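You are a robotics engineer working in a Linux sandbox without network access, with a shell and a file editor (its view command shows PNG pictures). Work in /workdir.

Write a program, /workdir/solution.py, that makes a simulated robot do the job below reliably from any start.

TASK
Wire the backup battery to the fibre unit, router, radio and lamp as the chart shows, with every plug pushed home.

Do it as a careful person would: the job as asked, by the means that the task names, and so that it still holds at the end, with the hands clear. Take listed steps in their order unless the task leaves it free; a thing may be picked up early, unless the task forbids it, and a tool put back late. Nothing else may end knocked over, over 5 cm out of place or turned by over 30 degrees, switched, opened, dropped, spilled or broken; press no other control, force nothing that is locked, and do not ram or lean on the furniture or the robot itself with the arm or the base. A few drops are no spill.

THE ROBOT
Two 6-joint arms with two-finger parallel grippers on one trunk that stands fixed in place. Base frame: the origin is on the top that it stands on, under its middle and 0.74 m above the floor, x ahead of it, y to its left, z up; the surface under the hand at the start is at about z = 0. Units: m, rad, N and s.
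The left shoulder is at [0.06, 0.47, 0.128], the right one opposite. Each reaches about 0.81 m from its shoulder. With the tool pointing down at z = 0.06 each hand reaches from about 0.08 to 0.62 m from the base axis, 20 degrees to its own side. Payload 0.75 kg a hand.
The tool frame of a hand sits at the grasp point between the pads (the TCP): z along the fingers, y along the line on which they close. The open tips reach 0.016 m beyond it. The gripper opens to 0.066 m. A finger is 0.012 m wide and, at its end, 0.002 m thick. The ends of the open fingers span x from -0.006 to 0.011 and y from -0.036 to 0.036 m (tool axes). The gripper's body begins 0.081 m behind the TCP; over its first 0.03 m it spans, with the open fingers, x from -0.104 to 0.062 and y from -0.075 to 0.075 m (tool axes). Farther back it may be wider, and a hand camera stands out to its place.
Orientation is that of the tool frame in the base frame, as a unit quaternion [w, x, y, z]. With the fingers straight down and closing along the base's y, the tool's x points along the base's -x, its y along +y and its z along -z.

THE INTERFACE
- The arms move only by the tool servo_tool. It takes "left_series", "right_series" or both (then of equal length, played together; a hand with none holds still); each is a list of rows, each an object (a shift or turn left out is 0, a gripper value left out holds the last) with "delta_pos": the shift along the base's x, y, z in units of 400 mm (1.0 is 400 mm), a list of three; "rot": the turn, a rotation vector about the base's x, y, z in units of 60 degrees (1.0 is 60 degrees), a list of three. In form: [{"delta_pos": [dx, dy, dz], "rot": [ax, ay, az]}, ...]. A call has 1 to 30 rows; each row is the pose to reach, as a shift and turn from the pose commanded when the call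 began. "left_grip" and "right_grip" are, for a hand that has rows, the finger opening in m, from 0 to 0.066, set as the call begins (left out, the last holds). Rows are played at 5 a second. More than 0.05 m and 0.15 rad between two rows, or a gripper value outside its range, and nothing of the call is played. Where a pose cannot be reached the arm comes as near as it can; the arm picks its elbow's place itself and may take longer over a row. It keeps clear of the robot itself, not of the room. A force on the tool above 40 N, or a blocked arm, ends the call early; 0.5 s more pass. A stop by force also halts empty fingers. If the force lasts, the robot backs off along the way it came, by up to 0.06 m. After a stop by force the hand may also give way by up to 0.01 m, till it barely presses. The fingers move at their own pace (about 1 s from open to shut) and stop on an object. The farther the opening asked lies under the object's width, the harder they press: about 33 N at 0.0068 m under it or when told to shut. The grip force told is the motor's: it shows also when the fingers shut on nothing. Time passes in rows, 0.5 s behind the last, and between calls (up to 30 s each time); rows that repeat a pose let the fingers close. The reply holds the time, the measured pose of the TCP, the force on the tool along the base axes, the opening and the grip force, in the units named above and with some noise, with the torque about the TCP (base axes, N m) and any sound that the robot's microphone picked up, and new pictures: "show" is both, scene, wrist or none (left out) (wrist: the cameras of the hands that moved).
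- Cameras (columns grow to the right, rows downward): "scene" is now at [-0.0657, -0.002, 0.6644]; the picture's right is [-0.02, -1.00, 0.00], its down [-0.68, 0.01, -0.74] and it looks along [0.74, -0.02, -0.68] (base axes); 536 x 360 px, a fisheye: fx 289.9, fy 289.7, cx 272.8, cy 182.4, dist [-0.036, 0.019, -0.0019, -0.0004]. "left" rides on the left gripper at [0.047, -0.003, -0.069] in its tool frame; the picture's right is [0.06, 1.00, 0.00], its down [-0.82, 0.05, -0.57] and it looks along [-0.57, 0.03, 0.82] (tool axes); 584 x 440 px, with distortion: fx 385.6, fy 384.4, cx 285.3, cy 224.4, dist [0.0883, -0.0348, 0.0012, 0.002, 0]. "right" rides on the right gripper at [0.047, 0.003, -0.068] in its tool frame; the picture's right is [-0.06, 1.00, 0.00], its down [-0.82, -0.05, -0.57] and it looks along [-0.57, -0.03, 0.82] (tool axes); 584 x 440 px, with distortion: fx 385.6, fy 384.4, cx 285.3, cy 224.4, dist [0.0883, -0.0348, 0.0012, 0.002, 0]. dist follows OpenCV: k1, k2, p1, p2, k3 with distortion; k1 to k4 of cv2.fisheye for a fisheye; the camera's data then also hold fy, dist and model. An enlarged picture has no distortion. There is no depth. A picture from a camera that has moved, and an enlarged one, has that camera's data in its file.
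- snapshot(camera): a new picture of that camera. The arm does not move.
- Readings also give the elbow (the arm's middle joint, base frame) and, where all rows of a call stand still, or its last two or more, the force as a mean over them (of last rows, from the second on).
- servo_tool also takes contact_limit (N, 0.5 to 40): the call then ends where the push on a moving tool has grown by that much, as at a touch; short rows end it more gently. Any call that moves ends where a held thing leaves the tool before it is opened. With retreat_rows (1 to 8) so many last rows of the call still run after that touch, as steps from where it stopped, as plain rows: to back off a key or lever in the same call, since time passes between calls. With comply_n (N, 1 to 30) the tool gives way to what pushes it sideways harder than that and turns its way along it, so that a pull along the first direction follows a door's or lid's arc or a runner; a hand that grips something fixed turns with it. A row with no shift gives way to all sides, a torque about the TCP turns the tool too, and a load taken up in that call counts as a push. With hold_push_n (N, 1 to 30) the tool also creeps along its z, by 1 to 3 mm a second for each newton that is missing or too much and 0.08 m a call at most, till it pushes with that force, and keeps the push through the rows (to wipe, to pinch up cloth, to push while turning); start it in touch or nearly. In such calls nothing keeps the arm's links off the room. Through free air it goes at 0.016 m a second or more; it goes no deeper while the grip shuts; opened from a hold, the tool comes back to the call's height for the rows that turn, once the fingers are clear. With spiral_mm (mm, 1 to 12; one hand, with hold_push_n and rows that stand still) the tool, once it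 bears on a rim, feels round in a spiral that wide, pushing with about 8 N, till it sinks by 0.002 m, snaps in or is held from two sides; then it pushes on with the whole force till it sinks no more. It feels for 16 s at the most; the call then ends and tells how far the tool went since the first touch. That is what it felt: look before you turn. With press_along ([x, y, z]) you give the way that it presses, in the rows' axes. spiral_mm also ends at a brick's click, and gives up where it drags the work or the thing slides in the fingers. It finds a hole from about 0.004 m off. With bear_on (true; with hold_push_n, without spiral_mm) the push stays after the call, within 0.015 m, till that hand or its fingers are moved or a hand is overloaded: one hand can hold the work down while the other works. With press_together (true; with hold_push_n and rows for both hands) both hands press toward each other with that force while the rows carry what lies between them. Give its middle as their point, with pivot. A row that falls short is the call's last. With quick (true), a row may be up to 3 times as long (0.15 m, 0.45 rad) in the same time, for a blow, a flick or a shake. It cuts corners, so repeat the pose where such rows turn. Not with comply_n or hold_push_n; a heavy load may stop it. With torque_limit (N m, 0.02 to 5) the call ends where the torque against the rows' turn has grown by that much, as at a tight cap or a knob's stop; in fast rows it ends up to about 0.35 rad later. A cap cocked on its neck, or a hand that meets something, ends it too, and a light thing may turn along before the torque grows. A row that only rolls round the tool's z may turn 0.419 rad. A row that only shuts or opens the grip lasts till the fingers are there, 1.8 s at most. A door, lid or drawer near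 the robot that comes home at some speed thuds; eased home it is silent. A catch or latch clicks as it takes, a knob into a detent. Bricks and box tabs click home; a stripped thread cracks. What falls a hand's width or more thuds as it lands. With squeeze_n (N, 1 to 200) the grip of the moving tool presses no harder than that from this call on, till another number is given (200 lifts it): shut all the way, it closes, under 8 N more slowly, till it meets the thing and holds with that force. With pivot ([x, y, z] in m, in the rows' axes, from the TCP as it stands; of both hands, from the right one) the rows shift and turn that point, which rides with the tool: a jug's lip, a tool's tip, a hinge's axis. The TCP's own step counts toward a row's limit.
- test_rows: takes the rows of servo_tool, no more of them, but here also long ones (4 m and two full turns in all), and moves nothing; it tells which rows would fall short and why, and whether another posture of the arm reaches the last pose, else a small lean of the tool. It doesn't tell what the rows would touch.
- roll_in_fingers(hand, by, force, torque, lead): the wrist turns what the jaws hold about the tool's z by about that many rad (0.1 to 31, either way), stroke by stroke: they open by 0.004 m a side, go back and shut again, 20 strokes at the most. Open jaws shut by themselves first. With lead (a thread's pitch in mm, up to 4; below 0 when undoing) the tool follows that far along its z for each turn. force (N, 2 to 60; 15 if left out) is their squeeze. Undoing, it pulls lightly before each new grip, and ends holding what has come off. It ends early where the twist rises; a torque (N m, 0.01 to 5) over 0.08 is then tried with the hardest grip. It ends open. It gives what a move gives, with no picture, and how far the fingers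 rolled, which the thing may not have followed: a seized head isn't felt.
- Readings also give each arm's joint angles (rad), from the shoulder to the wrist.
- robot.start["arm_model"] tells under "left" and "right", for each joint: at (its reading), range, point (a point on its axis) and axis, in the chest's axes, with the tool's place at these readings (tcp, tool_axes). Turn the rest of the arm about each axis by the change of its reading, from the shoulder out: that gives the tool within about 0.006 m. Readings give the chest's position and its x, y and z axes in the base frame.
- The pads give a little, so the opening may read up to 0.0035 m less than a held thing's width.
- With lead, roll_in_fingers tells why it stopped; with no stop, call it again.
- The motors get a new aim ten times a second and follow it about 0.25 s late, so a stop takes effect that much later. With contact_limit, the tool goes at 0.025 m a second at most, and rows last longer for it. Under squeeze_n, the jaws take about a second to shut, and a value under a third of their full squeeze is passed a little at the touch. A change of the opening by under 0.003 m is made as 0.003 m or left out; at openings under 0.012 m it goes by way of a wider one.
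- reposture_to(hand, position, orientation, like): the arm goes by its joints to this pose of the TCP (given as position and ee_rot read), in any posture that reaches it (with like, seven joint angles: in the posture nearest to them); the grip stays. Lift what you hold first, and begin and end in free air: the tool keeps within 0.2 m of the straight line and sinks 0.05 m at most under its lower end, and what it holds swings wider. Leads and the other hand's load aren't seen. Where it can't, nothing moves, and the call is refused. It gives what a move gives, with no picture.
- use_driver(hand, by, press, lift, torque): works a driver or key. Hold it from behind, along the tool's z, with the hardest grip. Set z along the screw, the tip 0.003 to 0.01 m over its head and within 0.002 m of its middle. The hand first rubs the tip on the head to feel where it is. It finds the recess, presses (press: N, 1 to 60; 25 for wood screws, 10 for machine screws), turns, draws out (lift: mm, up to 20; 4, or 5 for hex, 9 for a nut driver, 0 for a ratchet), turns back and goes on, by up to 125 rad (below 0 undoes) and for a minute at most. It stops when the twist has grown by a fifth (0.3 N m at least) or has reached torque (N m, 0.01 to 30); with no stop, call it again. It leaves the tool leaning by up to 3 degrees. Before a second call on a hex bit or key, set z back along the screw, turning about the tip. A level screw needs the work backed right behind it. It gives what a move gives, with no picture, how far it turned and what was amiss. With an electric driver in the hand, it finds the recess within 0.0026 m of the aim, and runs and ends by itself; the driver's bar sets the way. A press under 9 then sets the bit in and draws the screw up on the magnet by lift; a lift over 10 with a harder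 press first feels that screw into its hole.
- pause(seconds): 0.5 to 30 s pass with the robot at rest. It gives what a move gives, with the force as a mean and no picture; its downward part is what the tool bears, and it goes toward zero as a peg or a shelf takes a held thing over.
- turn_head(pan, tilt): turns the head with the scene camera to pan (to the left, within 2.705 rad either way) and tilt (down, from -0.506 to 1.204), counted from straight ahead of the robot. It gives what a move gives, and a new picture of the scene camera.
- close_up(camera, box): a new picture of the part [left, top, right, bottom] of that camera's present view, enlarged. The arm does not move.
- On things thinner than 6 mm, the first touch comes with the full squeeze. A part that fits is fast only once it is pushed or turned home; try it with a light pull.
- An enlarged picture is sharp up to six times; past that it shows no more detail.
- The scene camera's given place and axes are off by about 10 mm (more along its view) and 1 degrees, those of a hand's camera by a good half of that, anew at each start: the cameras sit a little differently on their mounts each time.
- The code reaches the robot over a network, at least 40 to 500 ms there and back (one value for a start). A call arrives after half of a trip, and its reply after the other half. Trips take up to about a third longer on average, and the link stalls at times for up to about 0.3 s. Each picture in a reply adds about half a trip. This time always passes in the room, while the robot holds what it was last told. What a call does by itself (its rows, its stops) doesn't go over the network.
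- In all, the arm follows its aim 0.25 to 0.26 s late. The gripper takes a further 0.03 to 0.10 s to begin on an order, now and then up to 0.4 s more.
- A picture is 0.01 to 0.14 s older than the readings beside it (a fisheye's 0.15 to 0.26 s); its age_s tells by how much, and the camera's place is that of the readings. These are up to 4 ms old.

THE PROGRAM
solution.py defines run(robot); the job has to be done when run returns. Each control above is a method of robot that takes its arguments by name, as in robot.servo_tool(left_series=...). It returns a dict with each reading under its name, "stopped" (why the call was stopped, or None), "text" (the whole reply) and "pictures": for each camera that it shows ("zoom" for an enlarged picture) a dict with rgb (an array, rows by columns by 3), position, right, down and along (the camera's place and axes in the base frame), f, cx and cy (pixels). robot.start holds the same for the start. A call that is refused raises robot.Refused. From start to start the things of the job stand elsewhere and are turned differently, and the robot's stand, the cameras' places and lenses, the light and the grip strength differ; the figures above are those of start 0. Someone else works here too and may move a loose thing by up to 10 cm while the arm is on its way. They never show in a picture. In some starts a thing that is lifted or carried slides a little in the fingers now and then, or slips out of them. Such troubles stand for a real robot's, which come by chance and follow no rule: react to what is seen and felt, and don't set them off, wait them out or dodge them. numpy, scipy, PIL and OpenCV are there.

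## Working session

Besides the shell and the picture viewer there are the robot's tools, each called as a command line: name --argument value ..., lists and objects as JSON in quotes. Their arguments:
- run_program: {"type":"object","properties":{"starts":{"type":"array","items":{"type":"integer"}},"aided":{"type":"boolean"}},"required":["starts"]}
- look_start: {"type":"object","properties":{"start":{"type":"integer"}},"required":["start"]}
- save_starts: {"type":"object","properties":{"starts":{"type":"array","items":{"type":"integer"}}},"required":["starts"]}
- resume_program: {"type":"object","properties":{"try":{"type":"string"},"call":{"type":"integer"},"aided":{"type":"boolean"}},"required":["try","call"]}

Start 0 reads:
time_s: 0.0
left_position: [0.2723, 0.0949, 0.3078]
left_ee_rot: [-0.004, 0.003, 1.0, 0.006]
left_contact_force: [0.7, -0.6, 0.5]
left_moment: [0.0, 0.02, 0.01]
left_opening: 0.066
left_grasp_force: 0.1
left_joint angles: [1.056, 0.347, 0.0, 0.82, 0.003, 1.99, 1.051]
left_elbow: [0.138, 0.332, 0.39]
right_position: [0.2653, -0.1134, 0.3081]
right_ee_rot: [-0.003, -0.002, 1.0, -0.006]
right_contact_force: [0.4, -0.1, 0.3]
right_moment: [0.03, 0.0, 0.0]
right_opening: 0.066
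right_grasp_force: 0.0
right_joint angles: [1.049, 0.253, 0.0, 0.963, 0.0, 1.939, 1.044]
right_elbow: [0.1259, -0.355, 0.403]
chest position: [-0.0001, 0.0, 0.1282]
chest axes: [[1.0, 0.0, 0.0], [0.0, 1.0, 0.0], [0.0, 0.0, 1.0]]
head pan, tilt: [-0.021, 0.744]
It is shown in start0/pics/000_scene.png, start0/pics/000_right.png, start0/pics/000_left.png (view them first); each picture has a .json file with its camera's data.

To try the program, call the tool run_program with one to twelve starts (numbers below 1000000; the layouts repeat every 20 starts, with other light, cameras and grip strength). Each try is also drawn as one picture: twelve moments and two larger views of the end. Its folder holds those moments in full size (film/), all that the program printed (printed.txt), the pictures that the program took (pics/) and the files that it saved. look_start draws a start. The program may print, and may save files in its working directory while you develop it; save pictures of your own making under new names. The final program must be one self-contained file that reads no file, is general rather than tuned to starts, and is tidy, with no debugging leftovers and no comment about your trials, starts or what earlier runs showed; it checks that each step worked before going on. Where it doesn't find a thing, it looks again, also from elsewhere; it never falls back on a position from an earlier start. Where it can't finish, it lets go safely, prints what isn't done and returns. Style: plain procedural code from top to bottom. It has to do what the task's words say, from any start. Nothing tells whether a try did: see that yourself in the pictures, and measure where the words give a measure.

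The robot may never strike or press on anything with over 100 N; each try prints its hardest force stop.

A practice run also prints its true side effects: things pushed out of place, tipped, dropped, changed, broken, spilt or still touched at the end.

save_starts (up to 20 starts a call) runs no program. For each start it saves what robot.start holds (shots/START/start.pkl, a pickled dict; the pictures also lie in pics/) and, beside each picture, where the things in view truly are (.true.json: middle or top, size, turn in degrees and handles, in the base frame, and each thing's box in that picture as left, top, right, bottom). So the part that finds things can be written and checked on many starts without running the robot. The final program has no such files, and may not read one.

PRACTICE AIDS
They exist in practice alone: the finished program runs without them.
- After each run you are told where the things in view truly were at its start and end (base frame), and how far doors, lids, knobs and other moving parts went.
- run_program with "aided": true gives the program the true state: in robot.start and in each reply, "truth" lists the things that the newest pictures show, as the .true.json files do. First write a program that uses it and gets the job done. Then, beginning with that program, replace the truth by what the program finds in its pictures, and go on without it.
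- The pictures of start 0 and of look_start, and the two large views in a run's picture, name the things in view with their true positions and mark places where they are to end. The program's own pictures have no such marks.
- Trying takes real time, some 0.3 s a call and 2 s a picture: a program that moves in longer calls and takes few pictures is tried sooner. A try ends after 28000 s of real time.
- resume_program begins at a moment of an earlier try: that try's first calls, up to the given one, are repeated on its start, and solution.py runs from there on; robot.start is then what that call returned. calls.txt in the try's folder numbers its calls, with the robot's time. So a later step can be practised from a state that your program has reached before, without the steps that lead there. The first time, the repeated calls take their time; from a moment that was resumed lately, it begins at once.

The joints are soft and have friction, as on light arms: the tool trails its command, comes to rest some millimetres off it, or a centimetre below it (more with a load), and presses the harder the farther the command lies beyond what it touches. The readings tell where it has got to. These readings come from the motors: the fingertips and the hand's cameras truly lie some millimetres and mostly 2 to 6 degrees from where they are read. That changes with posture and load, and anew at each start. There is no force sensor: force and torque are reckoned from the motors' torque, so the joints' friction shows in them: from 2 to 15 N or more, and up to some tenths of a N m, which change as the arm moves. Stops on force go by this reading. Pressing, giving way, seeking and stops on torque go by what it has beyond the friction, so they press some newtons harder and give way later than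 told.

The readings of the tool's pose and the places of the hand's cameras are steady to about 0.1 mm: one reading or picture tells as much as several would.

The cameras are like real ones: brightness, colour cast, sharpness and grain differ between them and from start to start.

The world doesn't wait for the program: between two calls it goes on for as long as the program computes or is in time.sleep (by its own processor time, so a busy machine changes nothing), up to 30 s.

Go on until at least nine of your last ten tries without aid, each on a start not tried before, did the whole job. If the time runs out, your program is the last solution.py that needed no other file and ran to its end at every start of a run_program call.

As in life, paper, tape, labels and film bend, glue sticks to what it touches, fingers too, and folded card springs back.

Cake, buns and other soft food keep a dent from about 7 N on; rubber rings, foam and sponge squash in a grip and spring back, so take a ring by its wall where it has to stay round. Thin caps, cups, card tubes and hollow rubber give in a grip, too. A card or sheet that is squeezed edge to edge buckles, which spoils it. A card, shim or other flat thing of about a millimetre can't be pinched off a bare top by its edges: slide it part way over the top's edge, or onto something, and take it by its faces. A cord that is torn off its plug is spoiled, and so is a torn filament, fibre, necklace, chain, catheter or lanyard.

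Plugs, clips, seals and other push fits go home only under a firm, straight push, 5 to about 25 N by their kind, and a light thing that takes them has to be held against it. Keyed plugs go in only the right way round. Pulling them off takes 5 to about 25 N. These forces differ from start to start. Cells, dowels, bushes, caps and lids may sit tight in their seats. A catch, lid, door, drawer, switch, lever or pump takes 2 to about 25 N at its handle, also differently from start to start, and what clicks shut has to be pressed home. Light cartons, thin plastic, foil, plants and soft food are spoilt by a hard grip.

```bash
cd /workdir; ls -laR . | head -50; cat start0/pics/*.json; nproc; free -g; python3 -c "import cv2, scipy, numpy; print(cv2.__version__, scipy.__version__, numpy.__version__)"
```

```text
.:
total 16
drwxr-xr-x  4 agent agent 4096 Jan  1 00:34 .
drwxr-xr-x 22 root  root  4096 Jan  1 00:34 ..
drwxr-xr-x  2 agent agent 4096 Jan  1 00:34 pics
drwxr-xr-x  3 agent agent 4096 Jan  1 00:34 start0

./pics:
total 8
drwxr-xr-x 2 agent agent 4096 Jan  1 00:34 .
drwxr-xr-x 4 agent agent 4096 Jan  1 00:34 ..

./start0:
total 12
drwxr-xr-x 3 agent agent 4096 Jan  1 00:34 .
drwxr-xr-x 4 agent agent 4096 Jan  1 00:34 ..
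drwxr-xr-x 2 agent agent 4096 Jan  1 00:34 pics

./start0/pics:
total 1008
drwxr-xr-x 2 agent agent   4096 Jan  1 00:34 .
drwxr-xr-x 3 agent agent   4096 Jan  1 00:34 ..
-rw-r--r-- 1 agent agent    271 Jan  1  1970 000_left.json
-rw-r--r-- 1 agent agent 344423 Jan  1  1970 000_left.png
-rw-r--r-- 1 agent agent    278 Jan  1  1970 000_right.json
-rw-r--r-- 1 agent agent 357685 Jan  1  1970 000_right.png
-rw-r--r-- 1 agent agent    276 Jan  1  1970 000_scene.json
-rw-r--r-- 1 agent agent 302082 Jan  1  1970 000_scene.png
{"position": [0.2258, 0.091, 0.3759], "right": [-0.0547, 0.9985, 0.0138], "down": [0.8232, 0.0373, 0.5665], "along": [0.565, 0.0423, -0.824], "f": 385.6, "cx": 285.3, "cy": 224.4, "fy": 384.4, "dist": [0.0883, -0.0348, 0.0012, 0.002, 0], "model": "radial", "age_s": 0.03}{"position": [0.2186, -0.1094, 0.3767], "right": [0.0553, 0.9985, -0.0119], "down": [0.8215, -0.0387, 0.5689], "along": [0.5674, -0.0412, -0.8224], "f": 385.6, "cx": 285.3, "cy": 224.4, "fy": 384.4, "dist": [0.0883, -0.0348, 0.0012, 0.002, 0], "model": "radial", "age_s": 0.041}{"position": [-0.0657, -0.002, 0.6644], "right": [-0.0209, -0.9998, 0.0], "down": [-0.6762, 0.0141, -0.7365], "along": [0.7364, -0.0154, -0.6764], "f": 289.9, "cx": 272.8, "cy": 182.4, "fy": 289.7, "dist": [-0.036, 0.019, -0.0019, -0.0004], "model": "fisheye", "age_s": 0.223}2
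               total        used        free      shared  buff/cache   available
Mem:               3           0           3           0           0           3
Swap:              0           0           0
4.12.0 1.16.1 2.3.5
```

View /workdir/start0/pics/000_scene.png

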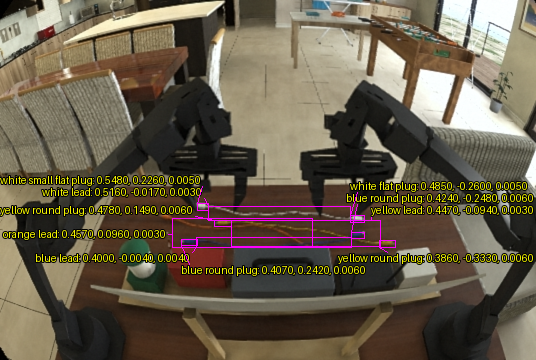

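View /workdir/start0/pics/000_right.png

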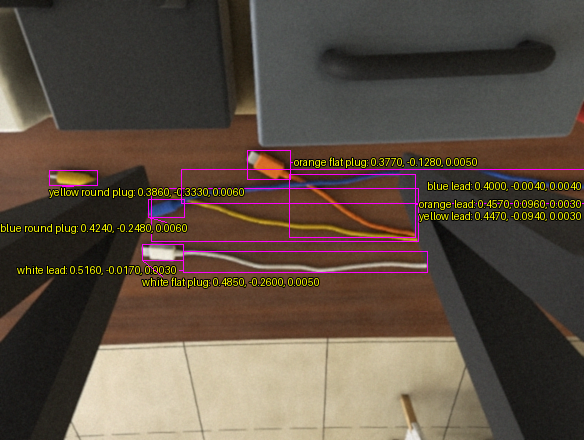

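View /workdir/start0/pics/000_left.png

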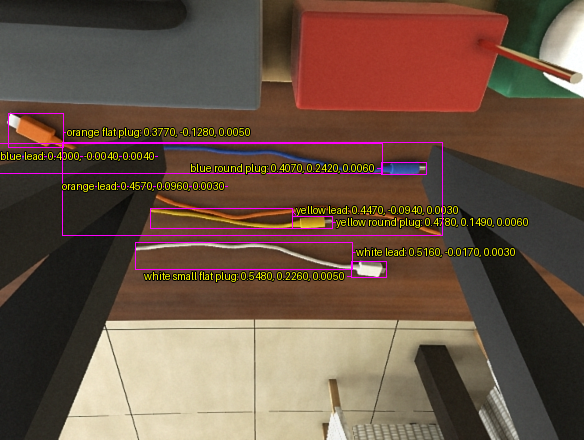

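save_starts --starts '[0,1,2,3,4,5,6,7,8,9]'

```text
shots/0: start.pkl, pics/000_scene.true.json, pics/000_right.true.json, pics/000_left.true.json
shots/1: start.pkl, pics/000_scene.true.json, pics/000_right.true.json, pics/000_left.true.json
shots/2: start.pkl, pics/000_scene.true.json, pics/000_right.true.json, pics/000_left.true.json
shots/3: start.pkl, pics/000_scene.true.json, pics/000_right.true.json, pics/000_left.true.json
shots/4: start.pkl, pics/000_scene.true.json, pics/000_right.true.json, pics/000_left.true.json
shots/5: start.pkl, pics/000_scene.true.json, pics/000_right.true.json, pics/000_left.true.json
shots/6: start.pkl, pics/000_scene.true.json, pics/000_right.true.json, pics/000_left.true.json
shots/7: start.pkl, pics/000_scene.true.json, pics/000_right.true.json, pics/000_left.true.json
shots/8: start.pkl, pics/000_scene.true.json, pics/000_right.true.json, pics/000_left.true.json
shots/9: start.pkl, pics/000_scene.true.json, pics/000_right.true.json, pics/000_left.true.json
```

look_start --start 1

```text
time_s: 0.0
left_position: [0.2575, 0.131, 0.3083]
left_ee_rot: [-0.003, 0.003, 1.0, 0.006]
left_contact_force: [0.2, -0.7, -0.4]
left_moment: [0.04, 0.0, -0.02]
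left_opening: 0.0659
left_grasp_force: 0.0
left_joint angles: [1.044, 0.173, 0.0, 1.077, 0.0, 1.906, 1.037]
left_elbow: [0.116, 0.375, 0.4131]
right_position: [0.2754, -0.0877, 0.3074]
right_ee_rot: [-0.003, -0.003, 1.0, -0.007]
right_contact_force: [-1.0, 0.0, 0.4]
right_moment: [0.04, 0.0, 0.02]
right_opening: 0.0659
right_grasp_force: 0.0
right_joint angles: [1.058, 0.391, 0.0, 0.752, 0.0, 2.014, 1.052]
right_elbow: [0.1429, -0.3232, 0.3831]
chest position: [0.0, -0.0001, 0.128]
chest axes: [[1.0, -0.0002, 0.0], [0.0002, 1.0, 0.0], [0.0, 0.0, 1.0]]
head pan, tilt: [-0.3, 0.843]
pictures: runs/002_start1/pics/000_scene.png, runs/002_start1/pics/000_right.png, runs/002_start1/pics/000_left.png
```

```bash
cd /workdir; ls -R shots/0; cat shots/0/pics/000_scene.true.json; echo; cat shots/0/pics/000_right.true.json; echo; python3 -c "
import pickle
s=pickle.load(open('shots/0/start.pkl','rb'))
for k,v in s.items():
    if k=='pictures':
        for c,p in v.items(): print(c,{a:(b.shape if hasattr(b,'shape') else b) for a,b in p.items()})
    else: print(k,repr(v))
"
```

```text
shots/0:
pics
start.pkl

shots/0/pics:
000_left.json
000_left.png
000_left.true.json
000_right.json
000_right.png
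000_right.true.json
000_scene.json
000_scene.png
000_scene.true.json
{"time_s": 0.0, "things": [{"name": "yellow lead", "centre": [0.447, -0.094, 0.003], "corners": [[0.481, 0.127, 0.006], [0.481, 0.127, 0.006], [0.39, -0.312, 0.006], [0.39, -0.312, 0.006]], "top_z": 0.006, "box": [231, 220, 380, 246]}, {"name": "yellow round plug", "centre": [0.478, 0.149, 0.006], "size": [0.012, 0.012, 0.048], "yaw": 7.0, "tilt": 90, "foot_top_z": [0.0, 0.013], "box": [214, 220, 231, 226]}, {"name": "yellow round plug", "centre": [0.386, -0.333, 0.006], "size": [0.012, 0.012, 0.048], "yaw": 170.0, "tilt": 90, "foot_top_z": [0.0, 0.013], "box": [379, 240, 395, 247]}, {"name": "blue lead", "centre": [0.4, -0.004, 0.004], "corners": [[0.418, -0.227, 0.006], [0.408, 0.22, 0.006], [0.408, 0.22, 0.006], [0.418, -0.227, 0.006]], "top_z": 0.008, "box": [196, 237, 351, 247]}, {"name": "blue round plug", "centre": [0.407, 0.242, 0.006], "size": [0.012, 0.012, 0.048], "yaw": 3.0, "tilt": 90, "foot_top_z": [-0.001, 0.013], "box": [181, 239, 197, 245]}, {"name": "blue round plug", "centre": [0.424, -0.248, 0.006], "size": [0.012, 0.012, 0.048], "yaw": -162.0, "tilt": 89, "foot_top_z": [-0.001, 0.014], "box": [351, 232, 364, 238]}, {"name": "white lead", "centre": [0.516, -0.017, 0.003], "corners": [[0.545, 0.206, 0.005], [0.545, 0.206, 0.005], [0.488, -0.239, 0.005], [0.488, -0.239, 0.005]], "top_z": 0.005, "box": [208, 206, 350, 220]}, {"name": "white flat plug", "centre": [0.485, -0.26, 0.005], "size": [0.017, 0.01, 0.047], "yaw": 173.0, "tilt": 90, "foot_top_z": [0.0, 0.011], "box": [350, 215, 364, 222]}, {"name": "white small flat plug", "centre": [0.548, 0.226, 0.005], "size": [0.017, 0.01, 0.044], "yaw": -7.0, "tilt": 90, "foot_top_z": [0.0, 0.011], "box": [197, 203, 208, 210]}, {"name": "orange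 lead", "centre": [0.457, 0.096, 0.003], "corners": [[0.493, 0.314, 0.006], [0.493, 0.314, 0.006], [0.388, -0.109, 0.005], [0.388, -0.109, 0.005]], "top_z": 0.006, "box": [172, 218, 312, 247]}, {"name": "orange flat plug", "centre": [0.377, -0.128, 0.005], "size": [0.017, 0.01, 0.047], "yaw": 148.0, "tilt": 90, "foot_top_z": [0.0, 0.011]}]}
{"time_s": 0.0, "things": [{"name": "yellow lead", "centre": [0.447, -0.094, 0.003], "corners": [[0.481, 0.127, 0.006], [0.481, 0.127, 0.006], [0.39, -0.312, 0.006], [0.39, -0.312, 0.006]], "top_z": 0.006, "box": [151, 188, 418, 241]}, {"name": "yellow round plug", "centre": [0.478, 0.149, 0.006], "size": [0.012, 0.012, 0.048], "yaw": 7.0, "tilt": 90, "foot_top_z": [0.0, 0.013]}, {"name": "yellow round plug", "centre": [0.386, -0.333, 0.006], "size": [0.012, 0.012, 0.048], "yaw": 170.0, "tilt": 90, "foot_top_z": [0.0, 0.013], "box": [49, 170, 97, 185]}, {"name": "blue lead", "centre": [0.4, -0.004, 0.004], "corners": [[0.418, -0.227, 0.006], [0.408, 0.22, 0.006], [0.408, 0.22, 0.006], [0.418, -0.227, 0.006]], "top_z": 0.008, "box": [181, 169, 591, 203]}, {"name": "blue round plug", "centre": [0.407, 0.242, 0.006], "size": [0.012, 0.012, 0.048], "yaw": 3.0, "tilt": 90, "foot_top_z": [-0.001, 0.013]}, {"name": "blue round plug", "centre": [0.424, -0.248, 0.006], "size": [0.012, 0.012, 0.048], "yaw": -162.0, "tilt": 89, "foot_top_z": [-0.001, 0.014], "box": [148, 199, 184, 217]}, {"name": "white lead", "centre": [0.516, -0.017, 0.003], "corners": [[0.545, 0.206, 0.005], [0.545, 0.206, 0.005], [0.488, -0.239, 0.005], [0.488, -0.239, 0.005]], "top_z": 0.005, "box": [183, 251, 427, 272]}, {"name": "white flat plug", "centre": [0.485, -0.26, 0.005], "size": [0.017, 0.01, 0.047], "yaw": 173.0, "tilt": 90, "foot_top_z": [0.0, 0.011], "box": [142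, 244, 183, 260]}, {"name": "white small flat plug", "centre": [0.548, 0.226, 0.005], "size": [0.017, 0.01, 0.044], "yaw": -7.0, "tilt": 90, "foot_top_z": [0.0, 0.011]}, {"name": "orange lead", "centre": [0.457, 0.096, 0.003], "corners": [[0.493, 0.314, 0.006], [0.493, 0.314, 0.006], [0.388, -0.109, 0.005], [0.388, -0.109, 0.005]], "top_z": 0.006, "box": [289, 174, 415, 237]}, {"name": "orange flat plug", "centre": [0.377, -0.128, 0.005], "size": [0.017, 0.01, 0.047], "yaw": 148.0, "tilt": 90, "foot_top_z": [0.0, 0.011], "box": [247, 150, 290, 179]}]}
stopped None
text 'time_s: 0.0\nleft_position: [0.2723, 0.0949, 0.3078]\nleft_ee_rot: [-0.004, 0.003, 1.0, 0.006]\nleft_contact_force: [0.7, -0.6, 0.5]\nleft_moment: [0.0, 0.02, 0.01]\nleft_opening: 0.066\nleft_grasp_force: 0.1\nleft_joint angles: [1.056, 0.347, 0.0, 0.82, 0.003, 1.99, 1.051]\nleft_elbow: [0.138, 0.332, 0.39]\nright_position: [0.2653, -0.1134, 0.3081]\nright_ee_rot: [-0.003, -0.002, 1.0, -0.006]\nright_contact_force: [0.4, -0.1, 0.3]\nright_moment: [0.03, 0.0, 0.0]\nright_opening: 0.066\nright_grasp_force: 0.0\nright_joint angles: [1.049, 0.253, 0.0, 0.963, 0.0, 1.939, 1.044]\nright_elbow: [0.1259, -0.355, 0.403]\nchest position: [-0.0001, 0.0, 0.1282]\nchest axes: [[1.0, 0.0, 0.0], [0.0, 1.0, 0.0], [0.0, 0.0, 1.0]]\nhead pan, tilt: [-0.021, 0.744]'
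time_s 0.0
left_position [0.2723, 0.0949, 0.3078]
left_ee_rot [-0.004, 0.003, 1.0, 0.006]
left_contact_force [0.7, -0.6, 0.5]
left_moment [0.0, 0.02, 0.01]
left_opening 0.066
left_grasp_force 0.1
left_joint angles [1.056, 0.347, 0.0, 0.82, 0.003, 1.99, 1.051]
left_elbow [0.138, 0.332, 0.39]
right_position [0.2653, -0.1134, 0.3081]
right_ee_rot [-0.003, -0.002, 1.0, -0.006]
right_contact_force [0.4, -0.1, 0.3]
right_moment [0.03, 0.0, 0.0]
right_opening 0.066
right_grasp_force 0.0
right_joint angles [1.049, 0.253, 0.0, 0.963, 0.0, 1.939, 1.044]
right_elbow [0.1259, -0.355, 0.403]
chest position [-0.0001, 0.0, 0.1282]
chest axes [[1.0, 0.0, 0.0], [0.0, 1.0, 0.0], [0.0, 0.0, 1.0]]
head pan, tilt [-0.021, 0.744]
scene {'position': (3,), 'right': (3,), 'down': (3,), 'along': (3,), 'f': 289.9, 'cx': 272.8, 'cy': 182.4, 'fy': 289.7, 'dist': (4,), 'model': 'fisheye', 'age_s': 0.223, 'rgb': (360, 536, 3)}
right {'position': (3,), 'right': (3,), 'down': (3,), 'along': (3,), 'f': 385.6, 'cx': 285.3, 'cy': 224.4, 'fy': 384.4, 'dist': (5,), 'model': 'radial', 'age_s': 0.041, 'rgb': (440, 584, 3)}
left {'position': (3,), 'right': (3,), 'down': (3,), 'along': (3,), 'f': 385.6, 'cx': 285.3, 'cy': 224.4, 'fy': 384.4, 'dist': (5,), 'model': 'radial', 'age_s': 0.03, 'rgb': (440, 584, 3)}
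arm_model {'left': {'at': [1.05505, 0.34767, 0.0, 0.81996, 0.00279, 1.98968, 1.04982], 'range': [[-3.05433, 3.05433], [-1.81514, 1.22173], [0.0, 0.0], [0.03491, 3.10669], [-3.05433, 3.05433], [-1.8326, 2.19911], [-3.05433, 3.05433]], 'point': [[0.06, 0.47, -0.048], [0.06, 0.47, 0.0], [0.06, 0.47, 0.0], [0.138, 0.3324, 0.2618], [0.2287, 0.1724, 0.3403], [0.2741, 0.0923, 0.3795], [0.273, 0.0936, 0.2748]], 'axis': [[0.0, 0.0, -1.0], [0.8699, 0.4931, 0.0], [0.0, 0.0, 0.0], [0.8699, 0.4931, 0.0], [-0.4536, 0.8001, -0.3925], [0.8705, 0.4922, -0.0026], [0.0099, -0.0122, 0.9999]], 'slides': [False, False, False, False, False, False, False], 'tcp': [0.2722, 0.0948, 0.1798], 'tool_axes': [[-0.9999, 0.0055, 0.0091], [0.0056, 0.9999, 0.0122], [-0.0091, 0.0122, -0.9999]]}, 'right': {'at': [1.04912, 0.25377, 0.0, 0.96272, -0.00017, 1.93924, 1.04441], 'range': [[-3.05433, 3.05433], [-1.81514, 1.22173], [0.0, 0.0], [0.03491, 3.10669], [-3.05433, 3.05433], [-1.8326, 2.19911], [-3.05433, 3.05433]], 'point': [[0.06, -0.47, -0.048], [0.06, -0.47, 0.0], [0.06, -0.47, 0.0], [0.1263, -0.3548, 0.2755], [0.2197, -0.1921, 0.3449], [0.2665, -0.1108, 0.3796], [0.2658, -0.1121, 0.2749]], 'axis': [[0.0, 0.0, 1.0], [-0.8669, 0.4984, 0.0], [0.0, 0.0, 0.0], [-0.8669, 0.4984, 0.0], [0.4674, 0.813, 0.3471], [-0.8669, 0.4985, -0.0002], [-0.0068, -0.0123, -0.9999]], 'slides': [False, False, False, False, False, False, False], 'tcp': [0.2652, -0.1133, 0.1799], 'tool_axes': [[-1.0, -0.0038, 0.0061], [-0.0038, 0.9999, -0.0123], [-0.006, -0.0123, -0.9999]]}}
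```

```bash
cd /workdir; mkdir -p view; python3 -c "
import cv2,numpy as np
ims=[cv2.imread(f'shots/{i}/pics/000_scene.png') for i in range(10)]
rows=[np.hstack(ims[i:i+3]) for i in (0,3,6)]
cv2.imwrite('view/m.png',np.vstack(rows))
"
```

```text
(no output)
```

View /workdir/view/m.png

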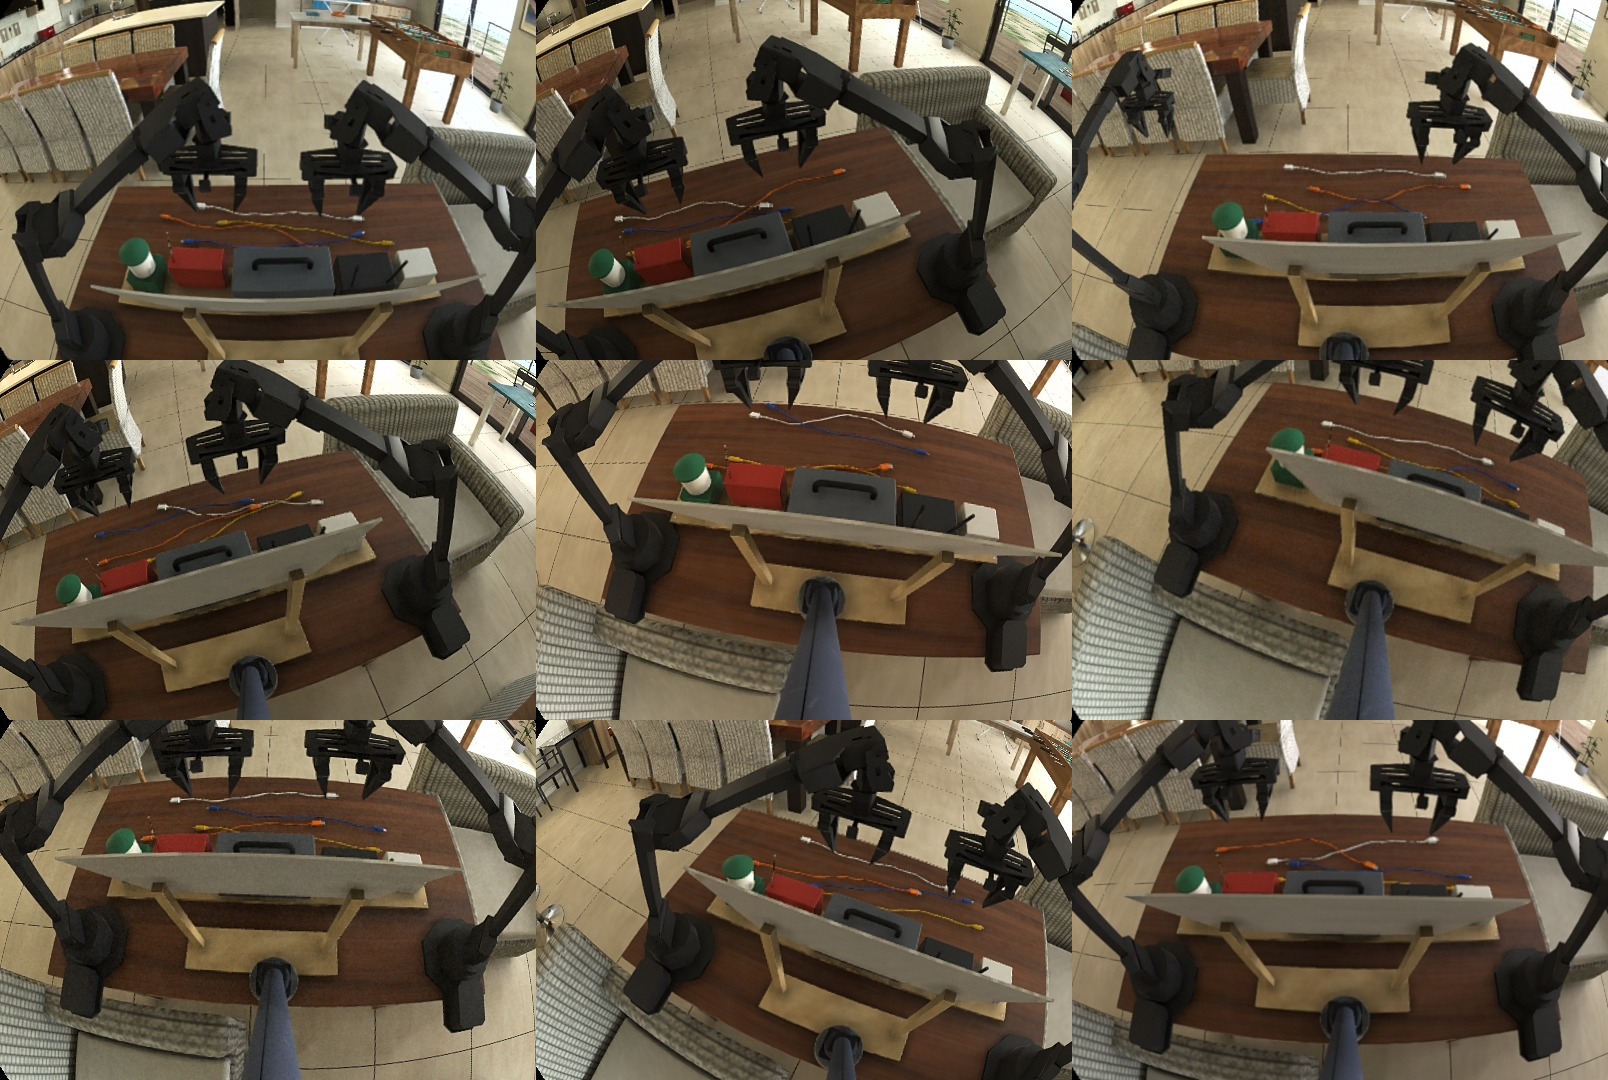

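```bash
cd /workdir; cat > solution.py <<'EOF'
import numpy as np, pickle
from scipy.spatial.transform import Rotation as Ro

def quat(R):
    q = Ro.from_matrix(R).as_quat()
    return [float(q[3]), float(q[0]), float(q[1]), float(q[2])]

def ori(yaw, pitch):
    R0 = np.diag([1.0, -1.0, -1.0])
    return Ro.from_euler('z', yaw, degrees=True).as_matrix() @ Ro.from_euler('y', pitch, degrees=True).as_matrix() @ R0

def run(robot):
    def go(hand, p, R):
        try:
            r = robot.reposture_to(hand=hand, position=list(p), orientation=quat(R))
            print(r['text'])
        except robot.Refused as e:
            print('refused', e)
    go('right', (0.35, -0.35, 0.25), ori(0, 0))
    go('left', (0.40, 0.15, 0.25), ori(0, 0))
    r = robot.snapshot(camera='left'); print(r['text']); print(r.get('truth'))
    go('left', (0.40, 0.2, 0.22), ori(0, 35))
    r = robot.snapshot(camera='left'); print(r['text']); print(r.get('truth'))
    go('right', (0.40, -0.2, 0.22), ori(0, 35))
    r = robot.snapshot(camera='right'); print(r['text']); print(r.get('truth'))
    go('right', (0.40, -0.2, 0.10), ori(0, 25))
    r = robot.snapshot(camera='right'); print(r['text']); print(r.get('truth'))
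    go('left', (0.40, 0.2, 0.10), ori(0, 25))
    r = robot.snapshot(camera='left'); print(r['text']); print(r.get('truth'))
    r = robot.snapshot(camera='scene')
EOF
```

```text
(no output)
```

run_program --starts '[0]' --aided true

```text
start 0: the program ran to its end; ended at 11 s after 12 calls; force stops 0; side effects: none; picture: runs/003_start0/film.png
truly, at the start (base frame, m): yellow lead middle [0.447, -0.094, 0.003]; yellow round plug middle [0.478, 0.149, 0.006], turned 7.0 degrees; yellow round plug middle [0.386, -0.333, 0.006], turned 170.0 degrees; blue lead middle [0.4, -0.004, 0.004]; blue round plug middle [0.407, 0.242, 0.006], turned 3.0 degrees; blue round plug middle [0.424, -0.248, 0.006], turned -162.0 degrees; white lead middle [0.516, -0.017, 0.003]; white flat plug middle [0.485, -0.26, 0.005], turned 173.0 degrees; white small flat plug middle [0.548, 0.226, 0.005], turned -7.0 degrees; orange lead middle [0.457, 0.096, 0.003]; orange flat plug middle [0.377, -0.128, 0.005], turned 148.0 degrees
truly, at the end (base frame, m): yellow lead middle [0.447, -0.094, 0.003]; yellow round plug middle [0.478, 0.149, 0.006], turned 7.0 degrees; yellow round plug middle [0.386, -0.333, 0.006], turned 170.0 degrees; blue lead middle [0.4, -0.004, 0.004]; blue round plug middle [0.407, 0.242, 0.006], turned 3.0 degrees; blue round plug middle [0.424, -0.248, 0.006], turned -162.0 degrees; white lead middle [0.516, -0.017, 0.003]; white flat plug middle [0.485, -0.26, 0.005], turned 173.0 degrees; white small flat plug middle [0.548, 0.226, 0.005], turned -7.0 degrees; orange lead middle [0.457, 0.096, 0.003]; orange flat plug middle [0.377, -0.128, 0.005], turned 148.0 degrees
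n: [0.4011, 0.2017, 0.0977]
left_ee_rot: [-0.005, 0.976, 0.001, -0.216]
left_contact_force: [-0.1, -0.3, 3.3]
left_moment: [0.2, 0.16, -0.02]
left_opening: 0.066
left_grasp_force: 0.1
left_joint angles: [0.565, 0.571, 0.0, 1.234, 0.222, 1.712, -2.587]
left_elbow: [0.239, 0.3561, 0.348]
right_position: [0.3985, -0.2031, 0.0938]
right_ee_rot: [0.006, 0.975, -0.001, -0.222]
right_contact_force: [-11.2, -7.5, -1.5]
right_moment: [0.07, -0.26, -0.03]
right_opening: 0.066
right_grasp_force: 0.0
right_joint angles: [0.565, 0.572, 0.0, 1.25, 0.227, 1.709, -2.588]
right_elbow: [0.239, -0.356, 0.348]
chest position: [-0.0001, 0.0, 0.1282]
chest axes: [[1.0, 0.0, 0.0], [0.0, 1.0, 0.0], [0.0, 0.0, 1.0]]
head pan, tilt: [-0.021, 0.744]
taken
[{'name': 'yellow lead', 'centre': [0.447, -0.094, 0.003], 'corners': [[0.481, 0.127, 0.006], [0.481, 0.127, 0.006], [0.39, -0.312, 0.006], [0.39, -0.312, 0.006]], 'top_z': 0.006}, {'name': 'yellow round plug', 'centre': [0.478, 0.149, 0.006], 'size': [0.012, 0.012, 0.048], 'yaw': 7.0, 'tilt': 90, 'foot_top_z': [0.0, 0.013]}, {'name': 'yellow round plug', 'centre': [0.386, -0.333, 0.006], 'size': [0.012, 0.012, 0.048], 'yaw': 170.0, 'tilt': 90, 'foot_top_z': [0.0, 0.013]}, {'name': 'blue lead', 'centre': [0.4, -0.004, 0.004], 'corners': [[0.418, -0.227, 0.006], [0.408, 0.22, 0.006], [0.408, 0.22, 0.006], [0.418, -0.227, 0.006]], 'top_z': 0.008}, {'name': 'blue round plug', 'centre': [0.407, 0.242, 0.006], 'size': [0.012, 0.012, 0.048], 'yaw': 3.0, 'tilt': 90, 'foot_top_z': [-0.001, 0.013]}, {'name': 'blue round plug', 'centre': [0.424, -0.248, 0.006], 'size': [0.012, 0.012, 0.048], 'yaw': -162.0, 'tilt': 89, 'foot_top_z': [-0.001, 0.014]}, {'name': 'white lead', 'centre': [0.516, -0.017, 0.003], 'corners': [[0.545, 0.206, 0.005], [0.545, 0.206, 0.005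], [0.488, -0.239, 0.005], [0.488, -0.239, 0.005]], 'top_z': 0.005}, {'name': 'white flat plug', 'centre': [0.485, -0.26, 0.005], 'size': [0.017, 0.01, 0.047], 'yaw': 173.0, 'tilt': 90, 'foot_top_z': [0.0, 0.011]}, {'name': 'white small flat plug', 'centre': [0.548, 0.226, 0.005], 'size': [0.017, 0.01, 0.044], 'yaw': -7.0, 'tilt': 90, 'foot_top_z': [0.0, 0.011]}, {'name': 'orange lead', 'centre': [0.457, 0.096, 0.003], 'corners': [[0.493, 0.314, 0.006], [0.493, 0.314, 0.006], [0.388, -0.109, 0.005], [0.388, -0.109, 0.005]], 'top_z': 0.006}, {'name': 'orange flat plug', 'centre': [0.377, -0.128, 0.005], 'size': [0.017, 0.01, 0.047], 'yaw': 148.0, 'tilt': 90, 'foot_top_z': [0.0, 0.011]}]
```

```bash
cd /workdir; ls -R runs/003_start0; cat runs/003_start0/calls.txt | cut -c1-300; grep -v "^\[{" runs/003_start0/printed.txt | head -70; python3 -c "
import cv2,numpy as np,glob
fs=sorted(glob.glob('runs/003_start0/pics/*.png'));print(fs)
ims=[cv2.resize(cv2.imread(f),(584,440)) for f in fs[-6:]]
rows=[np.hstack(ims[i:i+3]) for i in (0,3)]
cv2.imwrite('view/m.png',np.vstack(rows))
"
```

```text
runs/003_start0:
calls.txt
film
film.png
pics
printed.txt
solution.py

runs/003_start0/film:
00_0s.png
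01_0s.png
02_7s.png
03_7s.png
04_7s.png
05_7s.png
06_11s.png
07_11s.png
08_11s.png
09_11s.png
10_11s.png
11_11s.png

runs/003_start0/pics:
000_left.json
000_left.png
000_right.json
000_right.png
000_scene.json
000_scene.png
004_left.json
004_left.png
006_left.json
006_left.png
008_right.json
008_right.png
010_right.json
010_right.png
012_left.json
012_left.png
013_scene.json
013_scene.png
1 3.6 s reposture_to
2 6.9 s reposture_to
3 7.0 s snapshot
4 7.4 s snapshot
5 7.8 s snapshot
6 9.5 s reposture_to
7 9.6 s snapshot
8 10.9 s reposture_to
9 11.0 s snapshot
10 11.2 s snapshot
time_s: 3.6
left_position: [0.2723, 0.0948, 0.3077]
left_ee_rot: [-0.004, 0.003, 1.0, 0.006]
left_contact_force: [0.5, -0.8, 0.8]
left_moment: [0.09, -0.02, 0.04]
left_opening: 0.066
left_grasp_force: 0.1
left_joint angles: [1.056, 0.347, 0.0, 0.82, 0.003, 1.99, 1.049]
left_elbow: [0.138, 0.332, 0.39]
right_position: [0.3518, -0.3483, 0.2433]
right_ee_rot: [0.006, 1.0, -0.002, -0.013]
right_contact_force: [9.8, 4.4, 4.1]
right_moment: [-0.01, 0.25, 0.04]
right_opening: 0.066
right_grasp_force: 0.1
right_joint angles: [0.396, -0.124, 0.0, 1.662, -0.002, 1.632, -2.744]
right_elbow: [0.08, -0.4621, 0.4329]
chest position: [-0.0001, 0.0, 0.1282]
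chest axes: [[1.0, 0.0, 0.0], [0.0, 1.0, 0.0], [0.0, 0.0, 1.0]]
head pan, tilt: [-0.021, 0.744]
time_s: 6.9
left_position: [0.3993, 0.1492, 0.2451]
left_ee_rot: [-0.005, 1.0, 0.002, -0.006]
left_contact_force: [-0.1, -1.0, 3.5]
left_moment: [0.12, 0.19, -0.03]
left_opening: 0.066
left_grasp_force: 0.1
left_joint angles: [0.757, 0.424, 0.0, 0.918, 0.0, 1.815, -2.381]
left_elbow: [0.1891, 0.3481, 0.377]
right_position: [0.3515, -0.3486, 0.2432]
right_ee_rot: [0.006, 1.0, -0.002, -0.013]
right_contact_force: [7.4, 4.2, 3.2]
right_moment: [-0.02, 0.19, -0.03]
right_opening: 0.066
right_grasp_force: 0.0
right_joint angles: [0.396, -0.126, 0.0, 1.663, -0.002, 1.632, -2.744]
right_elbow: [0.08, -0.4621, 0.4329]
chest position: [-0.0001, 0.0, 0.1282]
chest axes: [[1.0, 0.0, 0.0], [0.0, 1.0, 0.0], [0.0, 0.0, 1.0]]
head pan, tilt: [-0.021, 0.744]
taken
refused it found no way there; nothing moved
taken
refused it found no way there; nothing moved
taken
time_s: 9.5
left_position: [0.3994, 0.1493, 0.2446]
left_ee_rot: [-0.005, 1.0, 0.002, -0.006]
left_contact_force: [0.5, 0.0, 2.6]
left_moment: [0.13, 0.17, 0.01]
left_opening: 0.066
left_grasp_force: 0.0
left_joint angles: [0.757, 0.424, 0.0, 0.918, 0.0, 1.813, -2.381]
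left_elbow: [0.1891, 0.3481, 0.377]
right_position: [0.3979, -0.2034, 0.0942]
right_ee_rot: [0.006, 0.975, 0.0, -0.222]
right_contact_force: [-10.3, -6.6, -2.1]
right_moment: [0.07, -0.29, -0.04]
right_opening: 0.066
right_grasp_force: 0.0
right_joint angles: [0.565, 0.569, 0.0, 1.253, 0.225, 1.707, -2.59]
right_elbow: [0.2389, -0.3569, 0.3489]
chest position: [-0.0001, 0.0, 0.1282]
chest axes: [[1.0, 0.0, 0.0], [0.0, 1.0, 0.0], [0.0, 0.0, 1.0]]
head pan, tilt: [-0.021, 0.744]
taken
time_s: 10.9
left_position: [0.4011, 0.2017, 0.0977]
left_ee_rot: [-0.005, 0.976, 0.001, -0.216]
left_contact_force: [-0.1, -0.3, 3.3]
['runs/003_start0/pics/000_left.png', 'runs/003_start0/pics/000_right.png', 'runs/003_start0/pics/000_scene.png', 'runs/003_start0/pics/004_left.png', 'runs/003_start0/pics/006_left.png', 'runs/003_start0/pics/008_right.png', 'runs/003_start0/pics/010_right.png', 'runs/003_start0/pics/012_left.png', 'runs/003_start0/pics/013_scene.png']
```

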